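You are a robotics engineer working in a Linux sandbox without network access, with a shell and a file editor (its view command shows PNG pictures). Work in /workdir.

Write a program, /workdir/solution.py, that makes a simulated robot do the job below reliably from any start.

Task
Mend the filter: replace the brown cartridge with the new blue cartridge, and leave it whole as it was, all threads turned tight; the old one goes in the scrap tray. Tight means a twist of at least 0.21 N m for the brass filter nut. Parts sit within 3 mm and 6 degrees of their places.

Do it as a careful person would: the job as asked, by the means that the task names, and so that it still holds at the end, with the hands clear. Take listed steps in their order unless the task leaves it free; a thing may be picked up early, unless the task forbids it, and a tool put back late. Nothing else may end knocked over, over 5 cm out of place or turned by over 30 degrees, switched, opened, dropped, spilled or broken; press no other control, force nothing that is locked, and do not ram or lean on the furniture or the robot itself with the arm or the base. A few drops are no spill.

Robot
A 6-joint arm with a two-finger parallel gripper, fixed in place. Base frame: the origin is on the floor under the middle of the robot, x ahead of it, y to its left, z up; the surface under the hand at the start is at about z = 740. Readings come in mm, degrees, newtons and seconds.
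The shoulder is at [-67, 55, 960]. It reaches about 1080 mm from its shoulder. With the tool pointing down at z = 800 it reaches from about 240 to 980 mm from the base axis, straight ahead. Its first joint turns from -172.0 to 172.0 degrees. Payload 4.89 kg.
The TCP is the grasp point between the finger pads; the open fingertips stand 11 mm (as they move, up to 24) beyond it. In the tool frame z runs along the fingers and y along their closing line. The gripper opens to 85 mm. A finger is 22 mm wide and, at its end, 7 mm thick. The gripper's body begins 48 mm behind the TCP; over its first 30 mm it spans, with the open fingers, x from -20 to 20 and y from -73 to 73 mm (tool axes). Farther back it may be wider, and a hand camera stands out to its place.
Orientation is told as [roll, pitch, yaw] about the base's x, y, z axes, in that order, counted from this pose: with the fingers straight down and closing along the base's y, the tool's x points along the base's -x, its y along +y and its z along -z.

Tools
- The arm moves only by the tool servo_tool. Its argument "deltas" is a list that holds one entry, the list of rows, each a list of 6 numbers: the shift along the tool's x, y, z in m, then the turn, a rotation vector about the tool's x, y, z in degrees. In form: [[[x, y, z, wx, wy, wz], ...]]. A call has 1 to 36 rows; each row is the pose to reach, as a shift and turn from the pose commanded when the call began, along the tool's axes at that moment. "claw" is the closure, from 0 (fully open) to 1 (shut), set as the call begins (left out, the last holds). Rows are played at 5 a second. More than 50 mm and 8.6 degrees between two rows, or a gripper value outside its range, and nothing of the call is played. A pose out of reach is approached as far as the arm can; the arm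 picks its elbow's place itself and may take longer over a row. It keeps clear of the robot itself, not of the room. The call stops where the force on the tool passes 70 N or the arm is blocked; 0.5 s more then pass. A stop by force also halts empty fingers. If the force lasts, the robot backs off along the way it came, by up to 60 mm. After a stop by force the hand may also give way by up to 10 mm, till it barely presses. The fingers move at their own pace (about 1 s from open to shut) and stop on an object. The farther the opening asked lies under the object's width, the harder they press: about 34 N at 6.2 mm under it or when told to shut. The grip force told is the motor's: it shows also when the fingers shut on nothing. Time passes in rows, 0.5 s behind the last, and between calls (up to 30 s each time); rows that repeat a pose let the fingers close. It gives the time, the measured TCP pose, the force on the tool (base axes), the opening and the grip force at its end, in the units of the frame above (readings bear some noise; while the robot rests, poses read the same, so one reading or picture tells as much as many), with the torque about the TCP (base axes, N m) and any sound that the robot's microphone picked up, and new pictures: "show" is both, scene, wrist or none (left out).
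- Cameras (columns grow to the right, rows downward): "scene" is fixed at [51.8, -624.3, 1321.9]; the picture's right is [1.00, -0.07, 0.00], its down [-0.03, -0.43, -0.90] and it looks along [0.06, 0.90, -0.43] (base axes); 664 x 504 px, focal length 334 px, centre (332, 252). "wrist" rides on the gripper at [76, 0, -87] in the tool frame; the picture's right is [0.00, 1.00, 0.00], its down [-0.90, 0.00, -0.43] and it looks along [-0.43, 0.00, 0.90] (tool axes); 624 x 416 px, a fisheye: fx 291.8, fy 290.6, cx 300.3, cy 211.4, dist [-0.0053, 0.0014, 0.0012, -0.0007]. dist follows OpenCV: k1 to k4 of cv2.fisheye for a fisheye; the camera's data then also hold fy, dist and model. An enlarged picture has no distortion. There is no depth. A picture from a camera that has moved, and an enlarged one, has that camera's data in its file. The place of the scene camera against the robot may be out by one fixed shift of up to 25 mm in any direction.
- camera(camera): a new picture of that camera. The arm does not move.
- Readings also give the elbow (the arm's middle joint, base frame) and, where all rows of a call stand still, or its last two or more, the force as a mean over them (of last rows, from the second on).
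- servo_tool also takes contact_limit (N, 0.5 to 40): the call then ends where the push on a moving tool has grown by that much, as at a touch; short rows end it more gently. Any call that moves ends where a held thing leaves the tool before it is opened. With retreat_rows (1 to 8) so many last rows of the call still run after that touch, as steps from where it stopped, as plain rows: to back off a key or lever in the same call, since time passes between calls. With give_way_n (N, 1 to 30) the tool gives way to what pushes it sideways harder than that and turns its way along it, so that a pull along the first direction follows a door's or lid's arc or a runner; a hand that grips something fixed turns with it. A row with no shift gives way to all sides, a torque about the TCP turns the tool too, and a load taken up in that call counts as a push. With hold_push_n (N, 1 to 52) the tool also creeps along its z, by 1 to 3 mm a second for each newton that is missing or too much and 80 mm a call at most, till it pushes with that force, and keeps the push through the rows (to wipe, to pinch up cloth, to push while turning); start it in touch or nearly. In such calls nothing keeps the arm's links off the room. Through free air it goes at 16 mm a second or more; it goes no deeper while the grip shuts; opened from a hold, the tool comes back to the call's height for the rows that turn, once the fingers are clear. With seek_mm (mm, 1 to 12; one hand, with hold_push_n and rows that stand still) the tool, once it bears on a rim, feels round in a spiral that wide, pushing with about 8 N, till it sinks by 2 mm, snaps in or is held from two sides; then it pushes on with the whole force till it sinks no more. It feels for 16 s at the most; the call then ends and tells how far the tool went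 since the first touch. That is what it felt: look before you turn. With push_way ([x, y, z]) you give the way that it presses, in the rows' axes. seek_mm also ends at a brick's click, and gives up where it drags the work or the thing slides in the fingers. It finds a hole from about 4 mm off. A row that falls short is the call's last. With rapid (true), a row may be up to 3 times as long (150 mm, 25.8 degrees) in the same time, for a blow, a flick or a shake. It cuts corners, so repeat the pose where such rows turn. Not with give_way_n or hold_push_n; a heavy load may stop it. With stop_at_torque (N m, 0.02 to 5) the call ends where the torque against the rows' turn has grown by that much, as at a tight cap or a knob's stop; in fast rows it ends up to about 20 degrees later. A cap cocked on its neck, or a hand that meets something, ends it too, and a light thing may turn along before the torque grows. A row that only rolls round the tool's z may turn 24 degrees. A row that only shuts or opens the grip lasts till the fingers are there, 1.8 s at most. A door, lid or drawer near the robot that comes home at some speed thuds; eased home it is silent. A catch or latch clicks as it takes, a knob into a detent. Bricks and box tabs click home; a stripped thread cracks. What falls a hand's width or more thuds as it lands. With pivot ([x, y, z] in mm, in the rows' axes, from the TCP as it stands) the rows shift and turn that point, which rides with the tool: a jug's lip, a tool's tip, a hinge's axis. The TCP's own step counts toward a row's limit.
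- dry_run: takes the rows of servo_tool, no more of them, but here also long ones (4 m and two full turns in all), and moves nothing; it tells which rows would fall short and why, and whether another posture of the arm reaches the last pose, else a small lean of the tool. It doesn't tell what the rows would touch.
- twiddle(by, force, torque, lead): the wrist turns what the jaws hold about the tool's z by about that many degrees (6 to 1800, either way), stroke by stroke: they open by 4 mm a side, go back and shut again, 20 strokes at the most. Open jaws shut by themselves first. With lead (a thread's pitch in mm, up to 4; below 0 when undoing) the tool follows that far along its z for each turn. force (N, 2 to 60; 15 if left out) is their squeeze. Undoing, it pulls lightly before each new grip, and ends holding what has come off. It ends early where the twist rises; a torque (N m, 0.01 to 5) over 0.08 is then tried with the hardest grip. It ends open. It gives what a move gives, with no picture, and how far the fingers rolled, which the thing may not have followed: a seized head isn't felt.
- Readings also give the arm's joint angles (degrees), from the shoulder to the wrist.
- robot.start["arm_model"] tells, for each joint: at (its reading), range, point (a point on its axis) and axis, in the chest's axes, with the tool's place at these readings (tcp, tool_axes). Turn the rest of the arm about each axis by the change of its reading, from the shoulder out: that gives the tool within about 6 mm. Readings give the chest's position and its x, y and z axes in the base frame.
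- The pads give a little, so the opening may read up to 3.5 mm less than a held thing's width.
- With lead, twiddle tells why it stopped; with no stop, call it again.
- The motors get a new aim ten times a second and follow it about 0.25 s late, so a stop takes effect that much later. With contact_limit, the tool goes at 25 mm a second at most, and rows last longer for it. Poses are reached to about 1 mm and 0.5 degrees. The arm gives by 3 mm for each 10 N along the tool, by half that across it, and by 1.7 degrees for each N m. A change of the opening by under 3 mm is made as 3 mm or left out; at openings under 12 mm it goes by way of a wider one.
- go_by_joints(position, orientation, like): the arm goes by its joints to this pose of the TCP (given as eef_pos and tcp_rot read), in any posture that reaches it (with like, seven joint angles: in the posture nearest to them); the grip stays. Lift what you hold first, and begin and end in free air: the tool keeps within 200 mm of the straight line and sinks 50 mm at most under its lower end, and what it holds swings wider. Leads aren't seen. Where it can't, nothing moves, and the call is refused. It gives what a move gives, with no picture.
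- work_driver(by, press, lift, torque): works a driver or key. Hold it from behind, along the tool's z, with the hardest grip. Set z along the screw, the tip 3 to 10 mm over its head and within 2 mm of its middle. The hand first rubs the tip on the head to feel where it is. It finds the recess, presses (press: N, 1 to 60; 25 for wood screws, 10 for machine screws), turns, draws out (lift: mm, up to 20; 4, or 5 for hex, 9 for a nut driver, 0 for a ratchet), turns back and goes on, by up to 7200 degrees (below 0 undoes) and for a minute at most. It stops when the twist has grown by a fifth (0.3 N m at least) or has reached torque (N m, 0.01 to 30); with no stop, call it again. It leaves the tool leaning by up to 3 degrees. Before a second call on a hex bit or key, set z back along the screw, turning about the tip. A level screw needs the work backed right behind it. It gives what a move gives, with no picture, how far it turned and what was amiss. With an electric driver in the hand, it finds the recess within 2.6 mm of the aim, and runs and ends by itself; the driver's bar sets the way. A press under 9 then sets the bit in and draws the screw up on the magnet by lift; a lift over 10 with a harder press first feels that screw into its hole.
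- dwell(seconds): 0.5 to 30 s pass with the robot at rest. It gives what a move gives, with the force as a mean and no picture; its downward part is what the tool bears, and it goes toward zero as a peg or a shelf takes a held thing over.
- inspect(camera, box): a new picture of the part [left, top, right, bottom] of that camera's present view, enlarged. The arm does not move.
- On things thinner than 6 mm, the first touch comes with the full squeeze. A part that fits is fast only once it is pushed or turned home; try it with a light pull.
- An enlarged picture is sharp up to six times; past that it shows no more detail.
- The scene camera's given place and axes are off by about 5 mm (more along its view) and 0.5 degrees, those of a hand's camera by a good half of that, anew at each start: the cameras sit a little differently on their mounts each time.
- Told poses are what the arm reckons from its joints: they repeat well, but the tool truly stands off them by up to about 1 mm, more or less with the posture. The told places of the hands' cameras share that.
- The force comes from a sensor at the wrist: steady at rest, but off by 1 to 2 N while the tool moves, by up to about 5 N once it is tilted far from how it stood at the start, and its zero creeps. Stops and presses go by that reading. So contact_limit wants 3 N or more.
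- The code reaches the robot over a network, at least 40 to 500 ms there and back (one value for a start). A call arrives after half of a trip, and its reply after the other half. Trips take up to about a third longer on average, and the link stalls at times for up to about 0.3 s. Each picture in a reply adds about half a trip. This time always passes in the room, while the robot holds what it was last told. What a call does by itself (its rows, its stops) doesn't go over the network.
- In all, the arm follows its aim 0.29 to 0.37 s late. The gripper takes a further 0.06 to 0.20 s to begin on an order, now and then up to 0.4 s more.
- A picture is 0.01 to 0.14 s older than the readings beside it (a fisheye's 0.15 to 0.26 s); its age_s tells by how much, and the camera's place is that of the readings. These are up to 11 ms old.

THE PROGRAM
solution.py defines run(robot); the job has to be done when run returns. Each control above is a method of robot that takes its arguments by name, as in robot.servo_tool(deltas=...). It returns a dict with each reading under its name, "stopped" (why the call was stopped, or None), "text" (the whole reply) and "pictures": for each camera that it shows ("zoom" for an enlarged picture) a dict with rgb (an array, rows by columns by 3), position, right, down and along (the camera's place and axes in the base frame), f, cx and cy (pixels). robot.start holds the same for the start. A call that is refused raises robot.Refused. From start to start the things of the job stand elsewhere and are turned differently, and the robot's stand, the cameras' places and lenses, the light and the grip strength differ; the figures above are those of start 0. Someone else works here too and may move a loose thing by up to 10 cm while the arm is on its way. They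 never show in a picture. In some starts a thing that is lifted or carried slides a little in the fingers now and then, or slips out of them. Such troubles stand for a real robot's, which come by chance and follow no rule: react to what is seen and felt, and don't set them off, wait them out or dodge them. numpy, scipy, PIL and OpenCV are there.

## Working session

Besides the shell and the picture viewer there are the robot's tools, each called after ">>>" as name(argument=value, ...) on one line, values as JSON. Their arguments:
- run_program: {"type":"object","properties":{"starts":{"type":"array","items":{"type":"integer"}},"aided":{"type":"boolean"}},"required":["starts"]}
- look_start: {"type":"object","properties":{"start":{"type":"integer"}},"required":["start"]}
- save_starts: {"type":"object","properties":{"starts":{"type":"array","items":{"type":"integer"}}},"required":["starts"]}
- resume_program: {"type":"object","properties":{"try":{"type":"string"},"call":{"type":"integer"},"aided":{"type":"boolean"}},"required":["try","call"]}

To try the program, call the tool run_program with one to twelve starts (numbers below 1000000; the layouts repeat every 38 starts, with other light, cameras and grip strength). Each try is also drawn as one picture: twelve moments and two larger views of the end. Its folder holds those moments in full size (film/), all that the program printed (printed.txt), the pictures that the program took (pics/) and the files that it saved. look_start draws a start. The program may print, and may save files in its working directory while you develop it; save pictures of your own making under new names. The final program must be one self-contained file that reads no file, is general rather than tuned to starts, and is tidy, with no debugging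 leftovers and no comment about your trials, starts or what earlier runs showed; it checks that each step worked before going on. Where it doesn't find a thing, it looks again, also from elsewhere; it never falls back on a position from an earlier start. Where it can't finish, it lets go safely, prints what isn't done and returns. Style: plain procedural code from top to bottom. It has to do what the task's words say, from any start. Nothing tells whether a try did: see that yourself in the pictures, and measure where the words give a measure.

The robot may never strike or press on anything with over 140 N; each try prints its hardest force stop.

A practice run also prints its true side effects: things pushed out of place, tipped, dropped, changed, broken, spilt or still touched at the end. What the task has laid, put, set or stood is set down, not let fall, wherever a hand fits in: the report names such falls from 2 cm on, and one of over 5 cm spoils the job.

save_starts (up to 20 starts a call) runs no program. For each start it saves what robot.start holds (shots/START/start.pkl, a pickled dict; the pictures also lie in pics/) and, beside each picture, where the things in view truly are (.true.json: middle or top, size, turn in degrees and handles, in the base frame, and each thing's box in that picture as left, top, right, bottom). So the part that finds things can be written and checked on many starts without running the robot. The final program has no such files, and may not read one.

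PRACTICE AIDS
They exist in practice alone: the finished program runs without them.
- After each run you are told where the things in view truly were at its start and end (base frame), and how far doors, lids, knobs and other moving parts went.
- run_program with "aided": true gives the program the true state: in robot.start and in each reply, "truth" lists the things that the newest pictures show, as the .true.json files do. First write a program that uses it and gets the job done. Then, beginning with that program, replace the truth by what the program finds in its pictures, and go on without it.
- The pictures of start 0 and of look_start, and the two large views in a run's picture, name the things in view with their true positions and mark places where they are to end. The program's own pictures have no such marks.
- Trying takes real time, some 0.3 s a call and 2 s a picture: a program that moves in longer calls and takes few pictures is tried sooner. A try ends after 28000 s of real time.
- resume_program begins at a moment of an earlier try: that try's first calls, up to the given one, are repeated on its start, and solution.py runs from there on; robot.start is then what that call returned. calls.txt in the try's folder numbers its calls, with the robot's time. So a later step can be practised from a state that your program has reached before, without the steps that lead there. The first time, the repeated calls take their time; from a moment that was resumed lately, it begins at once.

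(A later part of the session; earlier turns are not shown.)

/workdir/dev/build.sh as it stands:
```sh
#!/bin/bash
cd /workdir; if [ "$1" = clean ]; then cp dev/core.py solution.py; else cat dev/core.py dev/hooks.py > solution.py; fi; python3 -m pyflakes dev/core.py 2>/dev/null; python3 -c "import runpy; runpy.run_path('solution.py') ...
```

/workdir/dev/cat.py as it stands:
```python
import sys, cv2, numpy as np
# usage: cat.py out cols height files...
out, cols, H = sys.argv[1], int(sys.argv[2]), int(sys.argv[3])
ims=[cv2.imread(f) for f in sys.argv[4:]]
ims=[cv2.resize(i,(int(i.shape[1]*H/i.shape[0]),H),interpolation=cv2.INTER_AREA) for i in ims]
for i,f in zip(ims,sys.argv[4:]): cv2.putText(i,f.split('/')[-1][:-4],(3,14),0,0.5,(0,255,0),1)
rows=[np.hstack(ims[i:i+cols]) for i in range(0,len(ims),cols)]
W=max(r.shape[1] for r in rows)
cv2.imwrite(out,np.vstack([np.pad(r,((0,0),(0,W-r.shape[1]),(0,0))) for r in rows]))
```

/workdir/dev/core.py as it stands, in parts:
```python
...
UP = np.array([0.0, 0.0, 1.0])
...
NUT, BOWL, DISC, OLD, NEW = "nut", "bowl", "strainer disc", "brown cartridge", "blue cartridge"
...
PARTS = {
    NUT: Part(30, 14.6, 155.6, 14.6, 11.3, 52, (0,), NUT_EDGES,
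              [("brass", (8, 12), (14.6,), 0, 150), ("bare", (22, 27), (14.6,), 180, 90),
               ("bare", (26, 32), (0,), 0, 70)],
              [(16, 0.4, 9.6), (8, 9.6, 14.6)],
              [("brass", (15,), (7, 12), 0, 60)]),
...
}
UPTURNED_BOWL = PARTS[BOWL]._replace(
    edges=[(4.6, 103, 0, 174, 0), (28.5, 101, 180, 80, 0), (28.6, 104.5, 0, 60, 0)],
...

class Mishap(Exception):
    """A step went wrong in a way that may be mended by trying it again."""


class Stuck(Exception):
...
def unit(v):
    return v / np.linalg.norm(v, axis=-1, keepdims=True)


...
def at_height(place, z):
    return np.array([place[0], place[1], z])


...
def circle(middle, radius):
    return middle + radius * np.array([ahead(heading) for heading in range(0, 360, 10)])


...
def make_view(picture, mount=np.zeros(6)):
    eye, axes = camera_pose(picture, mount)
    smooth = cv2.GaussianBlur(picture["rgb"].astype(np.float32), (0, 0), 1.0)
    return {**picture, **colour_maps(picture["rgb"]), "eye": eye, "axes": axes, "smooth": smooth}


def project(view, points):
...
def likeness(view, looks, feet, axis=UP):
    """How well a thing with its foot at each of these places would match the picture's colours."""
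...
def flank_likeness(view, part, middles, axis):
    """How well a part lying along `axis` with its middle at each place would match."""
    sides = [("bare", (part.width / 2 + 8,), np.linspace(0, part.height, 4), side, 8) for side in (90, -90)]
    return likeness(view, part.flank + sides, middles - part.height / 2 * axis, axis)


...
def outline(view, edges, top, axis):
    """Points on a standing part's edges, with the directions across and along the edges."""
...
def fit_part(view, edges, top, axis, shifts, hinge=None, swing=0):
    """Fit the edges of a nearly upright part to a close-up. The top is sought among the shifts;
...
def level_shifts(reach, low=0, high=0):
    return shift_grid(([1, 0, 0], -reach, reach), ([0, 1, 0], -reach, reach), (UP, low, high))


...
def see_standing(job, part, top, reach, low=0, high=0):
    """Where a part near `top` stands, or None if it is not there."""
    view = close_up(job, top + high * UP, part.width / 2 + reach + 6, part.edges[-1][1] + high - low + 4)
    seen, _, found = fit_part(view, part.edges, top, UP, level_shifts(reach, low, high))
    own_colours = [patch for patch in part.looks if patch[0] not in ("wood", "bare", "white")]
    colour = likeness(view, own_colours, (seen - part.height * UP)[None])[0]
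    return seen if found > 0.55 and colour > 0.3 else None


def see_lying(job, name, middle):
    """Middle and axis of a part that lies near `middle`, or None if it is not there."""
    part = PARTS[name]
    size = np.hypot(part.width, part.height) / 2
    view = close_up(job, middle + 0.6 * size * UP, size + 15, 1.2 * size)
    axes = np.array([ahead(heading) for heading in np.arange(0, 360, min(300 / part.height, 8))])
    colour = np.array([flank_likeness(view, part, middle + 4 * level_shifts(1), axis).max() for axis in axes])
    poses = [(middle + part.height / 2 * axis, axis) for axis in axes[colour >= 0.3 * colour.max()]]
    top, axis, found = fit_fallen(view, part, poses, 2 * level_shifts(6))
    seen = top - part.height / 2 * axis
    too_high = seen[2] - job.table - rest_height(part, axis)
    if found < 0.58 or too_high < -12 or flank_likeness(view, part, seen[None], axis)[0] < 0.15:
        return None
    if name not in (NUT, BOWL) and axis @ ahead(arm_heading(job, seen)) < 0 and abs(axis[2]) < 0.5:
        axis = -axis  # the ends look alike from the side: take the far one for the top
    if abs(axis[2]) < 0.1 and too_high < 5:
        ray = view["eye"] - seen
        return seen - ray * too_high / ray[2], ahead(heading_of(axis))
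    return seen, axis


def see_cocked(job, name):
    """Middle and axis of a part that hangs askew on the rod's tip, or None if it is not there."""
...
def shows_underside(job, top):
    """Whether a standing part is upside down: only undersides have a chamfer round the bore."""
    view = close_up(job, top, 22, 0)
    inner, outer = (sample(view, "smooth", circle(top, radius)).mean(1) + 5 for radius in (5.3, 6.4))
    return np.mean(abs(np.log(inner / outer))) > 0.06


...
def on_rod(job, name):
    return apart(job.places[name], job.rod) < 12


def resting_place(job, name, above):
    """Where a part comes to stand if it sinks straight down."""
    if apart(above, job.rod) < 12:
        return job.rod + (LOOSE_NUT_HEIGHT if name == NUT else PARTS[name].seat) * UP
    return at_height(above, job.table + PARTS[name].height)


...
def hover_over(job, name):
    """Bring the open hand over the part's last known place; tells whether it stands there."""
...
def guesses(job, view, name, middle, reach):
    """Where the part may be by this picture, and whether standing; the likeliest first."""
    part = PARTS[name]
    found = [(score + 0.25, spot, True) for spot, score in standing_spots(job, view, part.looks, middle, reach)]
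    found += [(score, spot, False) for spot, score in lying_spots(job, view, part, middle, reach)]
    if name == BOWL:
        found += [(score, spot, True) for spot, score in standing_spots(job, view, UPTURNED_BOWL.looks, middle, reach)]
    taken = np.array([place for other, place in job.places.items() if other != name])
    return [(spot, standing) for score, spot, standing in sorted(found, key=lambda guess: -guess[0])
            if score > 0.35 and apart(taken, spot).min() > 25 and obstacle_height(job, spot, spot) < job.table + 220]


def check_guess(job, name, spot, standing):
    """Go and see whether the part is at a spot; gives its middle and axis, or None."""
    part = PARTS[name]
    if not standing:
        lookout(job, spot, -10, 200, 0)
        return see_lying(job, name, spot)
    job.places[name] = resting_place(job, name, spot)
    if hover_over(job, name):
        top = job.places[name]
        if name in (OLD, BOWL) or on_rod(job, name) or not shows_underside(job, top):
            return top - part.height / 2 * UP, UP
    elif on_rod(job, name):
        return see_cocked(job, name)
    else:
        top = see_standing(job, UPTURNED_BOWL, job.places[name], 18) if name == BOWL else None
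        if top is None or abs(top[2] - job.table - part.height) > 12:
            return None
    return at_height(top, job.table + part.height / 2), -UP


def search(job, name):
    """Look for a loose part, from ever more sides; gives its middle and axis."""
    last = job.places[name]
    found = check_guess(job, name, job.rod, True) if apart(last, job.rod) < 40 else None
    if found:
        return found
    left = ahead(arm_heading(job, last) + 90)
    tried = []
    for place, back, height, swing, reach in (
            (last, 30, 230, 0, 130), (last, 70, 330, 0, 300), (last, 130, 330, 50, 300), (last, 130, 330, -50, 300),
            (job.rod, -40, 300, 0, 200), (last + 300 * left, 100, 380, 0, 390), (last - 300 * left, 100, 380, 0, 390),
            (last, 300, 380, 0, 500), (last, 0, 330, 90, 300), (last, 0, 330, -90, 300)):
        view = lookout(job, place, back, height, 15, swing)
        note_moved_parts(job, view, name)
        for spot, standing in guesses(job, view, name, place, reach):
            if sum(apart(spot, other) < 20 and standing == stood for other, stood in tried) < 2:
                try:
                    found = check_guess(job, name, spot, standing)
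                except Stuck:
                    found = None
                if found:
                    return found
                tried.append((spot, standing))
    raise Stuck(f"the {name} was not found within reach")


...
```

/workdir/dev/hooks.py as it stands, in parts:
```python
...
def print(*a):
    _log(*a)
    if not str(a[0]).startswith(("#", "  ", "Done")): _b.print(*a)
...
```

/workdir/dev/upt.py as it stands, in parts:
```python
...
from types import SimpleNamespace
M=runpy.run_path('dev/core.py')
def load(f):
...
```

```bash
cd /workdir && n=$(grep -n "INJECTED drop of bowl" runs/016_start16/log.txt | head -1 | cut -d: -f1); tail -n +$n runs/016_start16/log.txt | grep "LYING\|GUESS \|FALLEN\|FIT\|Trying\|pic look<lookout<search" | cut -c1-135 | sed 's/fit_part<see_standing<hover_over<check_guess//' | head -64; ls runs/016_start16/pics/*wrist.png | tr '\n' ' ' | sed 's#runs/016_start16/pics/##g'
```

```text
Trying again: INJECTED drop of bowl.
#304 pic look<lookout<search
   LYING [([-158.0, 695.0, 768.0], 0.59), ([-62.0, 799.0, 768.0], 0.1), ([-58.0, 711.0, 768.0], 0.06)]
   GUESS bowl [-158.21  694.78  767.9 ] False
   FALLEN mid [-159.14  693.56  769.18] axis [ 0.56 -0.83  0.01] found 0.88
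   GUESS bowl [-53.21 737.78 738.9 ] True
   FIT  top [-40.68 740.87 842.36] d [12.53  3.08 -1.54] swing 0.00 found 0.51 cpu 0.0 true
   FIT fit_part<see_standing<check_guess<check_guess top [-38.27 743.98 842.51] d [14.94  6.2  -1.39] swing 0.00 found 0.32 cpu 0.0 tru
   GUESS bowl [-92.21 695.78 738.9 ] True
   FIT  top [-80.38 691.61 850.57] d [11.84 -4.18  6.67] swing 0.00 found 0.50 cpu 0.0 true
   FIT fit_part<see_standing<check_guess<check_guess top [-104.27  676.95  845.84] d [-12.06 -18.84   1.94] swing 0.00 found 0.06 cpu 0
   GUESS bowl [-149.21  635.78  738.9 ] True
   FIT  top [-146.49  637.41  850.49] d [2.72 1.62 6.59] swing 0.00 found 0.37 cpu 0.0 true
   FIT fit_part<see_standing<check_guess<check_guess top [-151.45  650.93  840.17] d [-2.24 15.15 -3.73] swing 0.00 found 0.17 cpu 0.0 
   GUESS bowl [-122.21  656.78  738.9 ] True
   FIT  top [-111.31  663.21  845.49] d [10.9   6.43  1.59] swing 0.00 found 0.42 cpu 0.0 t
   FIT fit_part<see_standing<check_guess<check_guess top [-118.56  661.11  846.56] d [3.66 4.32 2.66] swing 0.00 found 0.23 cpu 0.0 tru
   GUESS bowl [-44.21 686.78 738.9 ] True
   FIT  top [-32.05 692.49 841.97] d [12.16  5.71 -1.93] swing 0.00 found 0.46 cpu 0.0 true
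   FIT fit_part<see_standing<check_guess<check_guess top [-28.43 702.44 846.67] d [15.78 15.66  2.77] swing 0.00 found 0.14 cpu 0.0 tru
#357 pic look<lookout<search
   LYING [([-156.0, 693.0, 768.0], 0.63), ([-428.0, 929.0, 768.0], 0.13), ([-80.0, 749.0, 768.0], 0.12)]
   GUESS bowl [-388.21  891.78  738.9 ] True
   FIT  top [-396.59  900.48  851.9 ] d [-8.38  8.7   8.  ] swing 0.00 found 0.39 cpu 0.1 t
   FIT fit_part<see_standing<check_guess<check_guess top [-377.21  883.78  843.9 ] d [11. -8.  0.] swing 0.00 found 0.00 cpu 0.0 true c
   GUESS bowl [-156.21  692.78  767.9 ] False
   FALLEN mid [-158.98  693.3   768.78] axis [ 0.56 -0.83  0.01] found 0.88
   GUESS bowl [-145.21  633.78  738.9 ] True
   FIT  top [-143.09  641.06  845.78] d [2.12 7.28 1.88] swing 0.00 found 0.40 cpu 0.0 true
   FIT fit_part<see_standing<check_guess<check_guess top [-152.17  651.1   840.22] d [-6.96 17.32 -3.68] swing 0.00 found 0.15 cpu 0.0 
   GUESS bowl [ -7.21 690.78 738.9 ] True
   FIT  top [-16.26 683.79 850.95] d [-9.05 -7.    7.05] swing 0.00 found 0.52 cpu 0.0 true
   FIT fit_part<see_standing<check_guess<check_guess top [-25.27 708.24 843.07] d [-18.06  17.46  -0.83] swing 0.00 found 0.18 cpu 0.0 
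   GUESS bowl [-49.21 738.78 738.9 ] True
   FIT  top [-38.68 742.92 841.71] d [10.54  4.13 -2.19] swing 0.00 found 0.48 cpu 0.0 true
   FIT fit_part<see_standing<check_guess<check_guess top [-38.54 744.39 841.99] d [10.67  5.61 -1.91] swing 0.00 found 0.30 cpu 0.0 tru
   GUESS bowl [-127.21  654.78  738.9 ] True
   FIT  top [-115.22  654.67  851.25] d [11.99 -0.11  7.35] swing 0.00 found 0.39 cpu 0.0 t
   FIT fit_part<see_standing<check_guess<check_guess top [-144.33  672.1   845.61] d [-17.11  17.31   1.71] swing 0.00 found 0.31 cpu 0
#450 pic look<lookout<search
   LYING [([-156.0, 689.0, 768.0], 0.44), ([-472.0, 617.0, 768.0], 0.2), ([-148.0, 597.0, 768.0], 0.19)]
   GUESS bowl [-415.21  612.78  738.9 ] True
   FIT  top [-412.94  620.16  840.5 ] d [ 2.27  7.38 -3.4 ] swing 0.00 found 0.14 cpu 0.1 t
   FIT fit_part<see_standing<check_guess<check_guess top [-405.21  606.78  843.9 ] d [10. -6.  0.] swing 0.00 found 0.00 cpu 0.0 true c
   GUESS bowl [-100.21  642.78  738.9 ] True
   FIT  top [-96.12 649.92 852.01] d [4.09 7.14 8.11] swing 0.00 found 0.52 cpu 0.0 true cl
   FIT fit_part<see_standing<check_guess<check_guess top [-111.78  659.46  846.57] d [-11.56  16.68   2.67] swing 0.00 found 0.11 cpu 0
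   GUESS bowl [-22.21 699.78 738.9 ] True
   FIT  top [-22.13 694.31 844.6 ] d [ 0.08 -5.47  0.7 ] swing 0.00 found 0.58 cpu 0.0 true
   FIT fit_part<see_standing<grasp<bring top [-27.73 695.44 843.82] d [-5.6   1.13 -0.08] swing 0.00 found 0.54 cpu 0.0 true blue cart 
Trying again: the bowl has been moved.
#484 pic look<lookout<search
   LYING [([-152.0, 692.0, 768.0], 0.52), ([-128.0, 608.0, 768.0], 0.17), ([64.0, 792.0, 768.0], 0.1)]
   GUESS bowl [-140.13  657.31  738.9 ] True
   FIT  top [-140.99  645.47  851.72] d [ -0.86 -11.84   7.82] swing 0.00 found 0.35 cpu 0.
   FIT fit_part<see_standing<check_guess<check_guess top [-148.43  671.73  844.68] d [-8.3  14.42  0.78] swing 0.00 found 0.31 cpu 0.0 
   GUESS bowl [105.87 819.31 738.9 ] True
   FIT  top [107.53 811.93 850.25] d [ 1.66 -7.38  6.35] swing 0.00 found 0.15 cpu 0.0 true
   FIT fit_part<see_standing<check_guess<check_guess top [ 90.89 801.93 841.81] d [-14.98 -17.38  -2.09] swing 0.00 found 0.21 cpu 0.0 
   GUESS bowl [-101.13  630.31  738.9 ] True
   FIT  top [-96.08 643.24 851.32] d [ 5.05 12.93  7.42] swing 0.00 found 0.42 cpu 0.0 true
   FIT fit_part<see_standing<check_guess<check_guess top [-117.78  650.53  841.8 ] d [-16.65  20.22  -2.1 ] swing 0.00 found 0.05 cpu 0
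   GUESS bowl [-152.13  692.31  767.9 ] False
   FALLEN mid [-159.    693.77  768.66] axis [ 0.56 -0.83  0.01] found 0.84
000_wrist.png 004_wrist.png 1006_wrist.png 1010_wrist.png 102_wrist.png 1032_wrist.png 1058_wrist.png 1062_wrist.png 1098_wrist.png 1128_wrist.png 1132_wrist.png 1155_wrist.png 132_wrist.png 161_wrist.png 192_wrist.png 204_wrist.png 210_wrist.png 247_wrist.png 280_wrist.png 313_wrist.png 344_wrist.png 348_wrist.png 399_wrist.png 452_wrist.png 494_wrist.png 529_wrist.png 561_wrist.png 575_wrist.png 589_wrist.png 623_wrist.png 655_wrist.png 701_wrist.png 831_wrist.png 835_wrist.png 870_wrist.png 883_wrist.png 912_wrist.png 944_wrist.png 977_wrist.png 
```

```bash
cd /workdir && ls runs/016_start16/pics/3[45]*.png runs/016_start16/pics/44*.png runs/016_start16/pics/45*.png| tr '\n' ' '; cat > dev/ly.py <<'E'
import json,glob,sys,cv2,numpy as np,time,re
sys.path.insert(0,'dev'); import core as C
def load(f):
    d=json.load(open(f[:-4]+'.json')); d['rgb']=cv2.imread(f)[...,::-1].copy(); return d
l=[x for x in open('runs/016_start16/log.txt') if 'CAL' in x][0]
mount,rod=[np.array(x.split(),float) for x in re.findall(r'\[(.*?)\]',l)]
part=C.PARTS[C.BOWL]; mid=np.array([-159.1,693.6,768.5]); ax=C.unit(np.array([.56,-.83,0]))
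ims=[]
for f in ['344_wrist','348_wrist','349_zoom']:
    v=C.make_view(load(f'runs/016_start16/pics/{f}.png'),mount)
    sides=[("bare", (part.width / 2 + 8,), np.linspace(0, part.height, 4), side, 8) for side in (90, -90)]
    print(f,[round(float(C.likeness(v,[p],(mid-52.5*ax)[None],ax)[0]),2) for p in part.flank+sides])
    ims.append(np.hstack([cv2.resize(i,(450,300)) for i in (v['rgb'][...,::-1],np.dstack([255*v['grey'],255*v['smoky'],255*v['wood']]).astype(np.uint8))]))
cv2.imwrite('/tmp/a.png',np.vstack(ims))
E
python3 dev/ly.py
```

```text
runs/016_start16/pics/344_wrist.png runs/016_start16/pics/348_wrist.png runs/016_start16/pics/349_zoom.png runs/016_start16/pics/356_zoom.png runs/016_start16/pics/357_zoom.png runs/016_start16/pics/444_zoom.png runs/016_start16/pics/445_zoom.png runs/016_start16/pics/452_wrist.png runs/016_start16/pics/453_zoom.png runs/016_start16/pics/459_zoom.png 344_wrist [0.54, 0.97, 1.0, 1.0]
348_wrist [0.61, 0.41, 0.92, 1.0]
349_zoom [0.36, 0.41, 0.96, 1.0]
```

View /tmp/a.png

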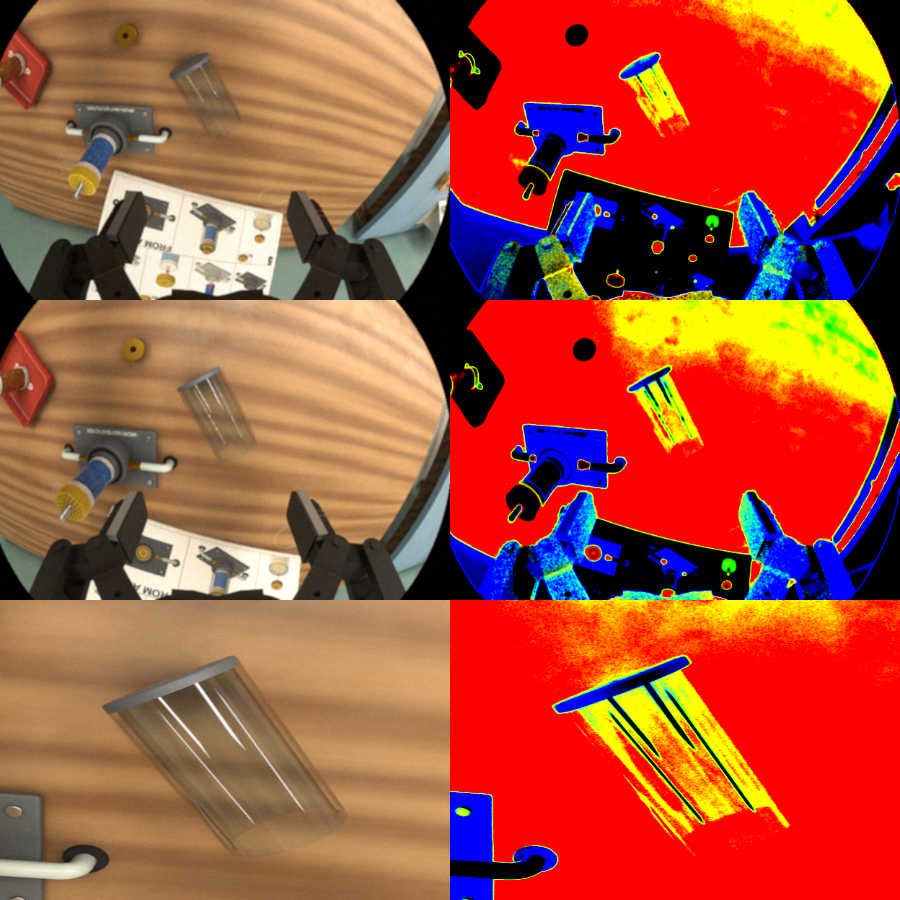

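```bash
cd /workdir && cat > dev/founds.py <<'E'
import re,glob,sys,numpy as np,collections
H={'brass fil':14.6,'clear fil':105,'strainer':16,'brown car':75,'blue cart':75}
T=collections.defaultdict(list);F=[]
for f in sum([glob.glob(g) for g in sys.argv[1:]],[]):
    for l in open(f):
        m=re.match(r'\s+FIT fit_part<(\w+)<(\w+)\S* top \[(.*?)\].*found (\S+) cpu \S+ true (.{9}) \[(.*?)\] tilt (\d+)',l)
        if not m: continue
        top=np.array(m[3].split(),float); c=np.array(m[6].split(','),float); n=m[5].strip()
        err=np.linalg.norm(top-c-[0,0,H[n]/2-1])
        if err<4.5 and int(m[7]) in (0,1,2,3,180,179): T[m[1],n,int(m[7])>90].append(float(m[4]))
        elif m[1]=='see_standing': F.append((float(m[4]),round(err,1),n,m[7],f[5:16]))
for k,v in sorted(T.items()): print(k,len(v),np.percentile(v,[0,1,5,50]).round(2))
print(sorted(F)[::-1][:25])
E
python3 dev/founds.py 'runs/01[1256]_*/log.txt'
```

```text
Traceback (most recent call last):
  File "/workdir/dev/founds.py", line 9, in <module>
    err=np.linalg.norm(top-c-[0,0,H[n]/2-1])
                                  ~^^^
KeyError: 'scrap tra'
```

```bash
cd /workdir && sed -i 's/H\[n\]/H.get(n,0)/' dev/founds.py && python3 dev/founds.py 'runs/01[1256]_*/log.txt'
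```

```text
('measure_filter', 'brass fil', False) 90 [0.9  0.91 0.93 0.97]
('see_held', 'blue cart', False) 39 [0.96 0.96 0.96 0.98]
('see_held', 'brass fil', False) 81 [0.96 0.98 0.99 1.  ]
('see_held', 'brown car', False) 44 [0.95 0.95 0.96 0.99]
('see_held', 'brown car', True) 3 [0.83 0.83 0.83 0.83]
('see_held', 'clear fil', False) 79 [0.93 0.94 0.95 0.98]
('see_held', 'strainer', False) 77 [0.83 0.84 0.86 0.96]
('see_standing', 'blue cart', False) 72 [0.91 0.91 0.92 1.  ]
('see_standing', 'blue cart', True) 1 [0.84 0.84 0.84 0.84]
('see_standing', 'brass fil', False) 145 [0.93 0.94 0.95 1.  ]
('see_standing', 'brass fil', True) 1 [0.7 0.7 0.7 0.7]
('see_standing', 'brown car', False) 54 [0.89 0.91 0.93 0.99]
('see_standing', 'brown car', True) 5 [0.84 0.84 0.84 0.84]
('see_standing', 'clear fil', False) 108 [0.81 0.82 0.82 0.99]
('see_standing', 'clear fil', True) 2 [0.87 0.87 0.87 0.88]
('see_standing', 'strainer', False) 96 [0.87 0.89 0.9  0.99]
('see_standing', 'strainer', True) 2 [0.89 0.89 0.89 0.92]
[(0.8, np.float64(5.2), 'brass fil', '180', '016_start16'), (0.79, np.float64(5.4), 'brass fil', '180', '016_start16'), (0.74, np.float64(5.7), 'brass fil', '180', '015_start27'), (0.73, np.float64(5.2), 'brass fil', '180', '015_start26'), (0.58, np.float64(94.4), 'blue cart', '0', '016_start16'), (0.57, np.float64(5.8), 'brass fil', '180', '016_start16'), (0.55, np.float64(99.3), 'blue cart', '0', '016_start16'), (0.55, np.float64(94.5), 'brown car', '0', '016_start11'), (0.55, np.float64(88.4), 'clear fil', '90', '016_start11'), (0.55, np.float64(83.4), 'brown car', '0', '015_start11'), (0.54, np.float64(94.9), 'blue cart', '0', '016_start16'), (0.52, np.float64(102.8), 'blue cart', '0', '016_start16'), (0.52, np.float64(83.0), 'clear fil', '90', '016_start16'),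 (0.52, np.float64(48.7), 'brown car', '0', '015_start11'), (0.51, np.float64(96.1), 'brown car', '0', '015_start0/'), (0.51, np.float64(93.0), 'brown car', '0', '015_start11'), (0.51, np.float64(62.2), 'blue cart', '0', '016_start16'), (0.51, np.float64(60.6), 'clear fil', '90', '016_start11'), (0.51, np.float64(59.9), 'brown car', '0', '015_start11'), (0.5, np.float64(97.5), 'blue cart', '0', '016_start16'), (0.5, np.float64(84.2), 'clear fil', '90', '016_start16'), (0.49, np.float64(118.7), 'brass fil', '0', '016_start16'), (0.49, np.float64(62.6), 'blue cart', '0', '016_start30'), (0.48, np.float64(59.6), 'blue cart', '0', '016_start16'), (0.48, np.float64(55.6), 'brown car', '0', '015_start11')]
```

```bash
cd /workdir && cat > dev/upn.py <<'E'
import json,glob,sys,cv2,numpy as np,time,re,itertools
sys.path.insert(0,'dev'); import core as C
def load(f):
    d=json.load(open(f[:-4]+'.json')); d['rgb']=cv2.imread(f)[...,::-1].copy(); return d
cases=[]
for run in ['016_start16','015_start26','015_start27','016_start37','015_start30','015_start32']:
    L=open(f'runs/{run}/log.txt').read().split('\n')
    mount,rod=[np.array(x.split(),float) for x in re.findall(r'\[(.*?)\]',[x for x in L if 'CAL' in x][0])]
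    pics=sorted(glob.glob(f'runs/{run}/pics/*.png'),key=lambda f:int(f.split('/')[-1].split('_')[0]))[2:]
    k=-1
    for l in L:
        if re.match(r'#\d+ pic',l): k+=1
        m=re.match(r'\s+FIT fit_part<see_standing.*true brass fil \[(.*?)\] tilt 180',l)
        if m:
            c=np.array(m[1].split(','),float); v=C.make_view(load(pics[k]),mount)
            if np.linalg.norm(v['eye']-c)<220: cases.append((v,C.at_height(c,rod[2]+14.6)))
print(len(cases))
res=[]
for rb,boss,db,(rf,df),(rn,dn) in itertools.product((5.3,),(None,7,8,9,10),(0.2,),((15.15,5.2),(15.5,5.5),(15.15,4.2)),((15.85,14.1),(15.5,14.5))):
    E=[(rb,0,0,174,0)]+([(boss,db,180,90,0)] if boss else [])+[(rf,df,180,75,0),(rn,dn,0,60,0)]
    r=[C.fit_part(v,E,t+[5,-4,0],C.UP,C.level_shifts(12)) for v,t in cases]
    res.append((np.mean([x[2] for x in r]),E,[round(float(x[2]),2) for x in r],[(x[0]-t).round(1).tolist() for x,(v,t) in zip(r,cases)][:3],r))
res.sort(key=lambda r:-r[0])
for r in res[:4]: print(r[:4])
for i,((v,t),x) in enumerate(list(zip(cases,res[0][4]))[:4]):
    im=v['rgb'][...,::-1].copy()
    for q in C.project(v,C.outline(v,res[0][1],x[0],C.UP)[0]): cv2.circle(im,tuple(int(x) for x in q),1,(0,255,0),-1)
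    cv2.imwrite(f'/tmp/u{i}.png',im)
E
python3 dev/upn.py;  python3 dev/cat.py /tmp/a.png 4 340 /tmp/u[0123].png
```

```text
6
(np.float64(0.998015873015873), [(5.3, 0, 0, 174, 0), (15.15, 5.2, 180, 75, 0), (15.85, 14.1, 0, 60, 0)], [1.0, 0.99, 1.0, 1.0, 1.0, 1.0], [[0.3, 0.8, -0.8], [0.3, 0.5, -0.6], [0.2, 0.7, -0.5]])
(np.float64(0.998015873015873), [(5.3, 0, 0, 174, 0), (15.15, 5.2, 180, 75, 0), (15.5, 14.5, 0, 60, 0)], [1.0, 0.99, 1.0, 1.0, 1.0, 1.0], [[0.3, 0.2, 0.1], [0.5, -0.0, 0.2], [0.1, 0.2, 0.3]])
(np.float64(0.996031746031746), [(5.3, 0, 0, 174, 0), (15.5, 5.5, 180, 75, 0), (15.85, 14.1, 0, 60, 0)], [1.0, 0.98, 1.0, 1.0, 1.0, 1.0], [[0.4, 1.1, -1.5], [0.2, 0.8, -1.3], [0.2, 1.1, -1.3]])
(np.float64(0.996031746031746), [(5.3, 0, 0, 174, 0), (15.5, 5.5, 180, 75, 0), (15.5, 14.5, 0, 60, 0)], [0.99, 0.99, 1.0, 1.0, 1.0, 1.0], [[0.3, 0.6, -0.7], [0.3, 0.3, -0.5], [0.1, 0.5, -0.5]])
```

View /tmp/a.png

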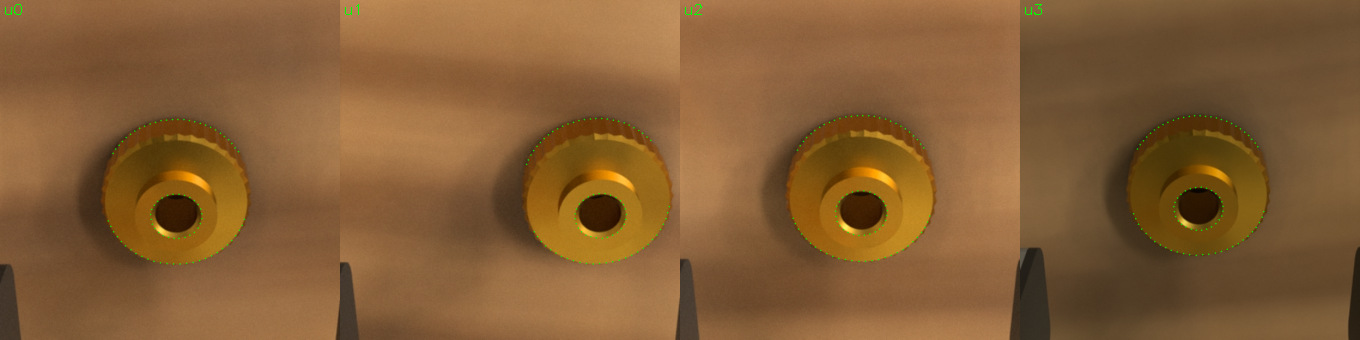

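```bash
cd /workdir && python3 - <<'E'
p='dev/core.py'; s=open(p).read()
def rep(a,b,n=1):
    global s
    assert s.count(a)==n,(a,s.count(a))
    s=s.replace(a,b)
i=s.index('UPTURNED_BOWL = '); j=s.index('\n\n\nclass Mishap')
s=s[:i]+'''UPTURNED = {
    **PARTS,
    NUT: PARTS[NUT]._replace(edges=[(5.3, 0, 0, 174, 0), (15.15, 5.2, 180, 75, 0), (15.5, 14.5, 0, 60, 0)]),
    BOWL: PARTS[BOWL]._replace(
        edges=[(4.6, 103, 0, 174, 0), (28.5, 101, 180, 80, 0), (28.6, 104.5, 0, 60, 0)],
        looks=[("grey", (10, 17, 23), (5,), 0, 170)] + [("wood", (40, 48), (0,), side, 25) for side in (-90, 0, 90)]),
}'''+s[j:]
i=s.index('    job.places[name] = resting_place(job, name, spot)\n'); j=s.index('def search(job, name):')
s=s[:i]+'''    job.places[name] = resting_place(job, name, spot)
    if hover_over(job, name):
        if name in (OLD, BOWL) or on_rod(job, name) or not shows_underside(job, job.places[name]):
            return job.places[name] - part.height / 2 * UP, UP
    elif on_rod(job, name):
        return see_cocked(job, name)
    top = see_standing(job, UPTURNED[name], job.places[name], 18, -1, 6)
    if top is None or abs(top[2] - job.table - part.height) > 12:
        return None
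    return top - part.height / 2 * UP, UP if name == OLD else -UP


'''+s[j:]
rep('UPTURNED_BOWL.looks','UPTURNED[BOWL].looks')
rep('return seen if found > 0.55 and colour > 0.3 else None','return seen if found > 0.66 and colour > 0.3 else None')
rep('''    if found < 0.58 or too_high < -12 or flank_likeness(view, part, seen[None], axis)[0] < 0.15:
''','''    colour = flank_likeness(view, part, seen[None], axis)[0]
    if found < 0.58 or too_high < -12 or colour < np.interp(found, (0.6, 0.85), (0.15, 0.02)):
''')
rep('''    colour = np.array([flank_likeness(view, part, middle + 4 * level_shifts(1), axis).max() for axis in axes])
    poses = [(middle + part.height / 2 * axis, axis) for axis in axes[colour >= 0.3 * colour.max()]]
''','''    score = np.array([flank_likeness(view, part, middle + 4 * level_shifts(1), axis).max() for axis in axes])
    poses = [(middle + part.height / 2 * axis, axis) for axis in axes[score >= 0.3 * score.max()]]
''')
open(p,'w').write(s)
E
sed -n '/^def check_guess/,/^def close_on/p' dev/core.py
```

```text
def check_guess(job, name, spot, standing):
    """Go and see whether the part is at a spot; gives its middle and axis, or None."""
    part = PARTS[name]
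    if not standing:
        lookout(job, spot, -10, 200, 0)
        return see_lying(job, name, spot)
    job.places[name] = resting_place(job, name, spot)
    if hover_over(job, name):
        if name in (OLD, BOWL) or on_rod(job, name) or not shows_underside(job, job.places[name]):
            return job.places[name] - part.height / 2 * UP, UP
    elif on_rod(job, name):
        return see_cocked(job, name)
    top = see_standing(job, UPTURNED[name], job.places[name], 18, -1, 6)
    if top is None or abs(top[2] - job.table - part.height) > 12:
        return None
    return top - part.height / 2 * UP, UP if name == OLD else -UP


def search(job, name):
    """Look for a loose part, from ever more sides; gives its middle and axis."""
    last = job.places[name]
    found = check_guess(job, name, job.rod, True) if apart(last, job.rod) < 40 else None
    if found:
        return found
    left = ahead(arm_heading(job, last) + 90)
    tried = []
    for place, back, height, swing, reach in (
            (last, 30, 230, 0, 130), (last, 70, 330, 0, 300), (last, 130, 330, 50, 300), (last, 130, 330, -50, 300),
            (job.rod, -40, 300, 0, 200), (last + 300 * left, 100, 380, 0, 390), (last - 300 * left, 100, 380, 0, 390),
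            (last, 300, 380, 0, 500), (last, 0, 330, 90, 300), (last, 0, 330, -90, 300)):
        view = lookout(job, place, back, height, 15, swing)
        note_moved_parts(job, view, name)
        for spot, standing in guesses(job, view, name, place, reach):
            if sum(apart(spot, other) < 20 and standing == stood for other, stood in tried) < 2:
                try:
                    found = check_guess(job, name, spot, standing)
                except Stuck:
                    found = None
                if found:
                    return found
                tried.append((spot, standing))
    raise Stuck(f"the {name} was not found within reach")


def locate(job, name):
    """Find a part, stand it up if it has fallen over, and leave the hand hovering over it."""
    for _ in range(8):
        middle, axis = search(job, name)
        job.places[name] = middle + rest_height(PARTS[name], axis) * UP
        if axis[2] > 0.99:
            return
        print(f"The {name} has fallen over.")
        take_fallen(job, name, middle, axis)
        put_fallen(job)
    raise Stuck(f"the {name} could not be stood up")


def close_on(job, name, top, axis=UP):
```

```bash
cd /workdir && python3 - <<'E'
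p='dev/core.py'; s=open(p).read()
i=s.index('    job.places[name] = resting_place(job, name, spot)\n'); j=s.index('def search(job, name):')
s=s[:i]+'''    job.places[name] = resting_place(job, name, spot)
    seen = hover_over(job, name)
    top = job.places[name]
    if seen and (name in (OLD, BOWL) or on_rod(job, name) or not shows_underside(job, top)):
        return top - part.height / 2 * UP, UP
    if on_rod(job, name):
        return see_cocked(job, name)
    top = see_standing(job, UPTURNED[name], top, 18, -1, 6)
    if top is not None and abs(top[2] - job.table - part.height) < 12 and (name == BOWL or shows_underside(job, top)):
        return top - part.height / 2 * UP, -UP
    return None


'''+s[j:]
open(p,'w').write(s)
E
dev/build.sh
```

```text
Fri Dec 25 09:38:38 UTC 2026
```

>>> run_program(starts=[33,38,39,40,41,42,43,44,45,46,47,48], aided=true)

```text
start 33: the program ran to its end; ended at 571 s after 374 calls; force stops 0; side effects: none; picture: runs/017_start33/film.png
truly, at the start (base frame, mm): blue cartridge middle [174.0, 587.0, 777.0], turned -146.0 degrees; strainer disc middle [50.0, 785.0, 867.0], turned 0.0 degrees; clear filter bowl middle [50.0, 785.0, 828.0], turned 0.0 degrees; brass filter nut middle [50.0, 785.0, 888.0], turned 0.0 degrees; brown cartridge middle [50.0, 785.0, 822.0], turned 0.0 degrees; scrap top [400.0, 785.0, 744.0], turned 0.0 degrees
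truly, at the end (base frame, mm): blue cartridge middle [49.0, 784.0, 822.0], turned -137.0 degrees; clear filter bowl middle [51.0, 785.0, 828.0], turned -17.0 degrees; brass filter nut middle [50.0, 785.0, 888.0], turned -114.0 degrees; brown cartridge middle [399.0, 786.0, 781.0], turned -23.0 degrees; scrap top [400.0, 785.0, 744.0], turned 0.0 degrees; leaflet middle [-16.0, 1016.0, 873.0], turned -18.0 degrees; scrap tray middle [400.0, 785.0, 752.0], turned 0.0 degrees
The nut is down and took 0.41 N m.
The filter is mended.

start 38: the program ran to its end; ended at 626 s after 390 calls; force stops 0; side effects: none; picture: runs/017_start38/film.png
truly, at the start (base frame, mm): blue cartridge middle [715.0, 522.0, 777.0], turned 101.0 degrees; strainer disc middle [590.0, 590.0, 867.0], turned -45.0 degrees; clear filter bowl middle [590.0, 590.0, 828.0], turned -45.0 degrees; brass filter nut middle [590.0, 590.0, 888.0], turned -45.0 degrees; brown cartridge middle [590.0, 590.0, 822.0], turned -45.0 degrees; scrap top [838.0, 343.0, 744.0], turned -45.0 degrees
truly, at the end (base frame, mm): blue cartridge middle [590.0, 590.0, 822.0], turned 110.0 degrees; strainer disc middle [590.0, 590.0, 867.0], turned 15.0 degrees; clear filter bowl middle [590.0, 590.0, 828.0], turned -47.0 degrees; brass filter nut middle [590.0, 590.0, 888.0], turned -146.0 degrees; brown cartridge middle [838.0, 342.0, 781.0], turned -68.0 degrees; scrap top [838.0, 343.0, 744.0], turned -45.0 degrees; leaflet middle [715.0, 884.0, 873.0], turned -35.0 degrees; scrap tray middle [838.0, 343.0, 752.0], turned -45.0 degrees
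Trying again: the strainer disc slipped out of the fingers.
The nut is down and took 0.31 N m.
The filter is mended.

start 39: the program ran to its end; ended at 549 s after 339 calls; force stops 0; side effects: none; picture: runs/017_start39/film.png
truly, at the start (base frame, mm): blue cartridge middle [653.0, -146.0, 777.0], turned 44.0 degrees; strainer disc middle [735.0, 0.0, 867.0], turned -90.0 degrees; clear filter bowl middle [735.0, 0.0, 828.0], turned -90.0 degrees; brass filter nut middle [735.0, 0.0, 888.0], turned -90.0 degrees; brown cartridge middle [735.0, 0.0, 822.0], turned -90.0 degrees; scrap top [735.0, -350.0, 744.0], turned -90.0 degrees
truly, at the end (base frame, mm): blue cartridge middle [735.0, 1.0, 822.0], turned 59.0 degrees; strainer disc middle [735.0, 0.0, 867.0], turned -65.0 degrees; clear filter bowl middle [735.0, 1.0, 828.0], turned -104.0 degrees; brass filter nut middle [735.0, 0.0, 888.0], turned 177.0 degrees; brown cartridge middle [737.0, -351.0, 781.0], turned -115.0 degrees; scrap top [735.0, -350.0, 744.0], turned -90.0 degrees; leaflet middle [959.0, 73.0, 873.0], turned -106.0 degrees; scrap tray middle [735.0, -350.0, 752.0], turned -90.0 degrees
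The nut is down and took 0.37 N m.
The filter is mended.

start 40: the program ran to its end; ended at 737 s after 481 calls; force stops 0; side effects: none; picture: runs/017_start40/film.png
truly, at the start (base frame, mm): blue cartridge middle [694.0, 412.0, 777.0], turned -142.0 degrees; strainer disc middle [626.0, 626.0, 867.0], turned -45.0 degrees; clear filter bowl middle [626.0, 626.0, 828.0], turned -45.0 degrees; brass filter nut middle [626.0, 626.0, 888.0], turned -45.0 degrees; brown cartridge middle [626.0, 626.0, 822.0], turned -45.0 degrees; scrap top [873.0, 378.0, 744.0], turned -45.0 degrees
truly, at the end (base frame, mm): blue cartridge middle [625.0, 626.0, 822.0], turned -126.0 degrees; strainer disc middle [626.0, 626.0, 867.0], turned -56.0 degrees; clear filter bowl middle [625.0, 626.0, 828.0], turned -39.0 degrees; brass filter nut middle [459.0, 594.0, 747.0], turned 45.0 degrees; brown cartridge middle [875.0, 377.0, 781.0], turned -67.0 degrees; scrap top [873.0, 378.0, 744.0], turned -45.0 degrees
Trying again: the strainer disc slipped out of the fingers.
Trying again: the bowl slipped out of the fingers.
Trying again: the nut slipped out of the fingers.
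The nut has fallen over.
Stopped: the nut was not found within reach. Not done: screw the nut tight.

start 41: the program ran to its end; ended at 591 s after 347 calls; force stops 0; side effects: none; picture: runs/017_start41/film.png
truly, at the start (base frame, mm): blue cartridge middle [721.0, 378.0, 777.0], turned -92.0 degrees; strainer disc middle [626.0, 555.0, 867.0], turned -45.0 degrees; clear filter bowl middle [626.0, 555.0, 828.0], turned -45.0 degrees; brass filter nut middle [626.0, 555.0, 888.0], turned -45.0 degrees; brown cartridge middle [626.0, 555.0, 822.0], turned -45.0 degrees; scrap top [873.0, 308.0, 744.0], turned -45.0 degrees
truly, at the end (base frame, mm): blue cartridge middle [625.0, 555.0, 822.0], turned -72.0 degrees; strainer disc middle [626.0, 555.0, 867.0], turned -64.0 degrees; clear filter bowl middle [626.0, 555.0, 828.0], turned -36.0 degrees; brass filter nut middle [626.0, 555.0, 888.0], turned -154.0 degrees; brown cartridge middle [875.0, 308.0, 781.0], turned -64.0 degrees; scrap top [873.0, 308.0, 744.0], turned -45.0 degrees; leaflet middle [694.0, 790.0, 873.0], turned -37.0 degrees; scrap tray middle [873.0, 308.0, 752.0], turned -45.0 degrees
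The nut is down and took 0.33 N m.
The filter is mended.

start 42: the program ran to its end; ended at 605 s after 366 calls; force stops 0; side effects: none; picture: runs/017_start42/film.png
truly, at the start (base frame, mm): blue cartridge middle [913.0, -269.0, 777.0], turned 40.0 degrees; strainer disc middle [900.0, -185.0, 867.0], turned -180.0 degrees; clear filter bowl middle [900.0, -185.0, 828.0], turned -180.0 degrees; brass filter nut middle [900.0, -185.0, 888.0], turned -180.0 degrees; brown cartridge middle [900.0, -185.0, 822.0], turned 180.0 degrees; scrap top [620.0, -148.0, 744.0], turned 86.0 degrees; scrap tray middle [620.0, -148.0, 752.0], turned 86.0 degrees
truly, at the end (base frame, mm): blue cartridge middle [900.0, -185.0, 822.0], turned 45.0 degrees; strainer disc middle [901.0, -185.0, 867.0], turned -143.0 degrees; clear filter bowl middle [901.0, -185.0, 828.0], turned -155.0 degrees; brass filter nut middle [900.0, -185.0, 888.0], turned 92.0 degrees; brown cartridge middle [619.0, -152.0, 781.0], turned 172.0 degrees; scrap top [620.0, -148.0, 744.0], turned 86.0 degrees; leaflet middle [946.0, -433.0, 873.0], turned -174.0 degrees; scrap tray middle [620.0, -148.0, 752.0], turned 86.0 degrees
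The nut has fallen over.
Trying again: the fingers missed the nut.
The nut is down and took 0.37 N m.
The filter is mended.

start 43: the program ran to its end; ended at 616 s after 358 calls; force stops 0; side effects: none; picture: runs/017_start43/film.png
truly, at the start (base frame, mm): blue cartridge middle [656.0, 26.0, 777.0], turned 43.0 degrees; strainer disc middle [835.0, 100.0, 867.0], turned -90.0 degrees; clear filter bowl middle [835.0, 100.0, 828.0], turned -90.0 degrees; brass filter nut middle [835.0, 100.0, 888.0], turned -90.0 degrees; brown cartridge middle [835.0, 100.0, 822.0], turned -90.0 degrees; scrap top [835.0, -250.0, 744.0], turned -90.0 degrees
truly, at the end (base frame, mm): blue cartridge middle [834.0, 100.0, 822.0], turned 51.0 degrees; strainer disc middle [835.0, 101.0, 867.0], turned -66.0 degrees; clear filter bowl middle [836.0, 100.0, 828.0], turned -76.0 degrees; brass filter nut middle [835.0, 100.0, 888.0], turned 151.0 degrees; brown cartridge middle [838.0, -252.0, 781.0], turned -115.0 degrees; scrap top [835.0, -250.0, 744.0], turned -90.0 degrees; leaflet middle [1056.0, 122.0, 873.0], turned -103.0 degrees; scrap tray middle [835.0, -250.0, 752.0], turned -90.0 degrees
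The nut is down and took 0.38 N m.
The filter is mended.

start 44: the program ran to its end; ended at 630 s after 335 calls; force stops 0; side effects: none; picture: runs/017_start44/film.png
truly, at the start (base frame, mm): blue cartridge middle [907.0, -68.0, 777.0], turned 154.0 degrees; strainer disc middle [885.0, 100.0, 867.0], turned -90.0 degrees; clear filter bowl middle [885.0, 100.0, 828.0], turned -90.0 degrees; brass filter nut middle [885.0, 100.0, 888.0], turned -90.0 degrees; brown cartridge middle [885.0, 100.0, 822.0], turned -90.0 degrees; scrap top [738.0, -160.0, 744.0], turned 64.0 degrees; scrap tray middle [738.0, -160.0, 752.0], turned 64.0 degrees
truly, at the end (base frame, mm): blue cartridge middle [884.0, 101.0, 822.0], turned 164.0 degrees; clear filter bowl middle [885.0, 101.0, 828.0], turned -97.0 degrees; brass filter nut middle [885.0, 100.0, 888.0], turned 171.0 degrees; brown cartridge middle [737.0, -160.0, 781.0], turned -112.0 degrees; scrap top [738.0, -160.0, 744.0], turned 64.0 degrees; leaflet middle [1078.0, 179.0, 873.0], turned -82.0 degrees; scrap tray middle [738.0, -160.0, 752.0], turned 64.0 degrees
The nut is down and took 0.34 N m.
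The filter is mended.

start 45: the program ran to its end; ended at 645 s after 432 calls; force stops 0; side effects: none; picture: runs/017_start45/film.png
truly, at the start (base frame, mm): blue cartridge middle [683.0, 477.0, 777.0], turned 133.0 degrees; strainer disc middle [661.0, 661.0, 867.0], turned -45.0 degrees; clear filter bowl middle [661.0, 661.0, 828.0], turned -45.0 degrees; brass filter nut middle [661.0, 661.0, 888.0], turned -45.0 degrees; brown cartridge middle [661.0, 661.0, 822.0], turned -45.0 degrees; scrap top [812.0, 446.0, 744.0], turned 56.0 degrees
truly, at the end (base frame, mm): blue cartridge middle [660.0, 661.0, 822.0], turned 144.0 degrees; strainer disc middle [661.0, 660.0, 867.0], turned -36.0 degrees; clear filter bowl middle [661.0, 661.0, 828.0], turned -60.0 degrees; brass filter nut middle [661.0, 661.0, 888.0], turned -149.0 degrees; brown cartridge middle [814.0, 444.0, 781.0], turned -62.0 degrees; scrap top [812.0, 446.0, 744.0], turned 56.0 degrees; leaflet middle [747.0, 866.0, 873.0], turned -37.0 degrees; scrap tray middle [812.0, 446.0, 752.0], turned 56.0 degrees
Trying again: the strainer disc slipped out of the fingers.
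The nut is down and took 0.33 N m.
The filter is mended.

start 46: the program ran to its end; ended at 760 s after 388 calls; force stops 0; side effects: none; picture: runs/017_start46/film.png
truly, at the start (base frame, mm): blue cartridge middle [777.0, 632.0, 777.0], turned -137.0 degrees; strainer disc middle [661.0, 590.0, 867.0], turned -45.0 degrees; clear filter bowl middle [661.0, 590.0, 828.0], turned -45.0 degrees; brass filter nut middle [661.0, 590.0, 888.0], turned -45.0 degrees; brown cartridge middle [661.0, 590.0, 822.0], turned -45.0 degrees; scrap top [909.0, 343.0, 744.0], turned -45.0 degrees
truly, at the end (base frame, mm): blue cartridge middle [661.0, 591.0, 822.0], turned -151.0 degrees; clear filter bowl middle [661.0, 590.0, 828.0], turned -53.0 degrees; brass filter nut middle [661.0, 590.0, 888.0], turned -146.0 degrees; brown cartridge middle [911.0, 342.0, 781.0], turned -52.0 degrees; scrap top [909.0, 343.0, 744.0], turned -45.0 degrees; leaflet middle [747.0, 883.0, 873.0], turned -40.0 degrees; scrap tray middle [909.0, 343.0, 752.0], turned -45.0 degrees
Trying again: the brown cartridge slipped out of the fingers.
Trying again: the nut has been moved.
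The nut is down and took 0.31 N m.
The filter is mended.

start 47: the program ran to its end; ended at 699 s after 363 calls; force stops 0; side effects: none; picture: runs/017_start47/film.png
truly, at the start (base frame, mm): blue cartridge middle [766.0, 577.0, 777.0], turned 45.0 degrees; strainer disc middle [555.0, 696.0, 867.0], turned -45.0 degrees; clear filter bowl middle [555.0, 696.0, 828.0], turned -45.0 degrees; brass filter nut middle [555.0, 696.0, 888.0], turned -45.0 degrees; brown cartridge middle [555.0, 696.0, 822.0], turned -45.0 degrees; scrap top [697.0, 424.0, 744.0], turned -65.0 degrees
truly, at the end (base frame, mm): blue cartridge middle [554.0, 697.0, 822.0], turned 60.0 degrees; strainer disc middle [555.0, 696.0, 867.0], turned -32.0 degrees; clear filter bowl middle [555.0, 696.0, 828.0], turned -55.0 degrees; brass filter nut middle [555.0, 696.0, 888.0], turned -146.0 degrees; brown cartridge middle [697.0, 423.0, 781.0], turned -67.0 degrees; scrap top [697.0, 424.0, 744.0], turned -65.0 degrees; leaflet middle [687.0, 940.0, 873.0], turned -31.0 degrees; scrap tray middle [697.0, 424.0, 752.0], turned -65.0 degrees
The nut is down and took 0.36 N m.
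The filter is mended.

start 48: the program ran to its end; ended at 644 s after 349 calls; force stops 0; side effects: none; picture: runs/017_start48/film.png
truly, at the start (base frame, mm): blue cartridge middle [648.0, -9.0, 777.0], turned 170.0 degrees; strainer disc middle [785.0, 150.0, 867.0], turned -90.0 degrees; clear filter bowl middle [785.0, 150.0, 828.0], turned -90.0 degrees; brass filter nut middle [785.0, 150.0, 888.0], turned -90.0 degrees; brown cartridge middle [785.0, 150.0, 822.0], turned -90.0 degrees; scrap top [785.0, -200.0, 744.0], turned -90.0 degrees
truly, at the end (base frame, mm): blue cartridge middle [785.0, 150.0, 822.0], turned -174.0 degrees; strainer disc middle [785.0, 149.0, 867.0], turned -107.0 degrees; clear filter bowl middle [785.0, 150.0, 828.0], turned -89.0 degrees; brass filter nut middle [785.0, 150.0, 888.0], turned 148.0 degrees; brown cartridge middle [786.0, -202.0, 781.0], turned -117.0 degrees; scrap top [785.0, -200.0, 744.0], turned -90.0 degrees; leaflet middle [1085.0, 188.0, 873.0], turned -92.0 degrees; scrap tray middle [785.0, -200.0, 752.0], turned -90.0 degrees
The nut is down and took 0.37 N m.
The filter is mended.
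```

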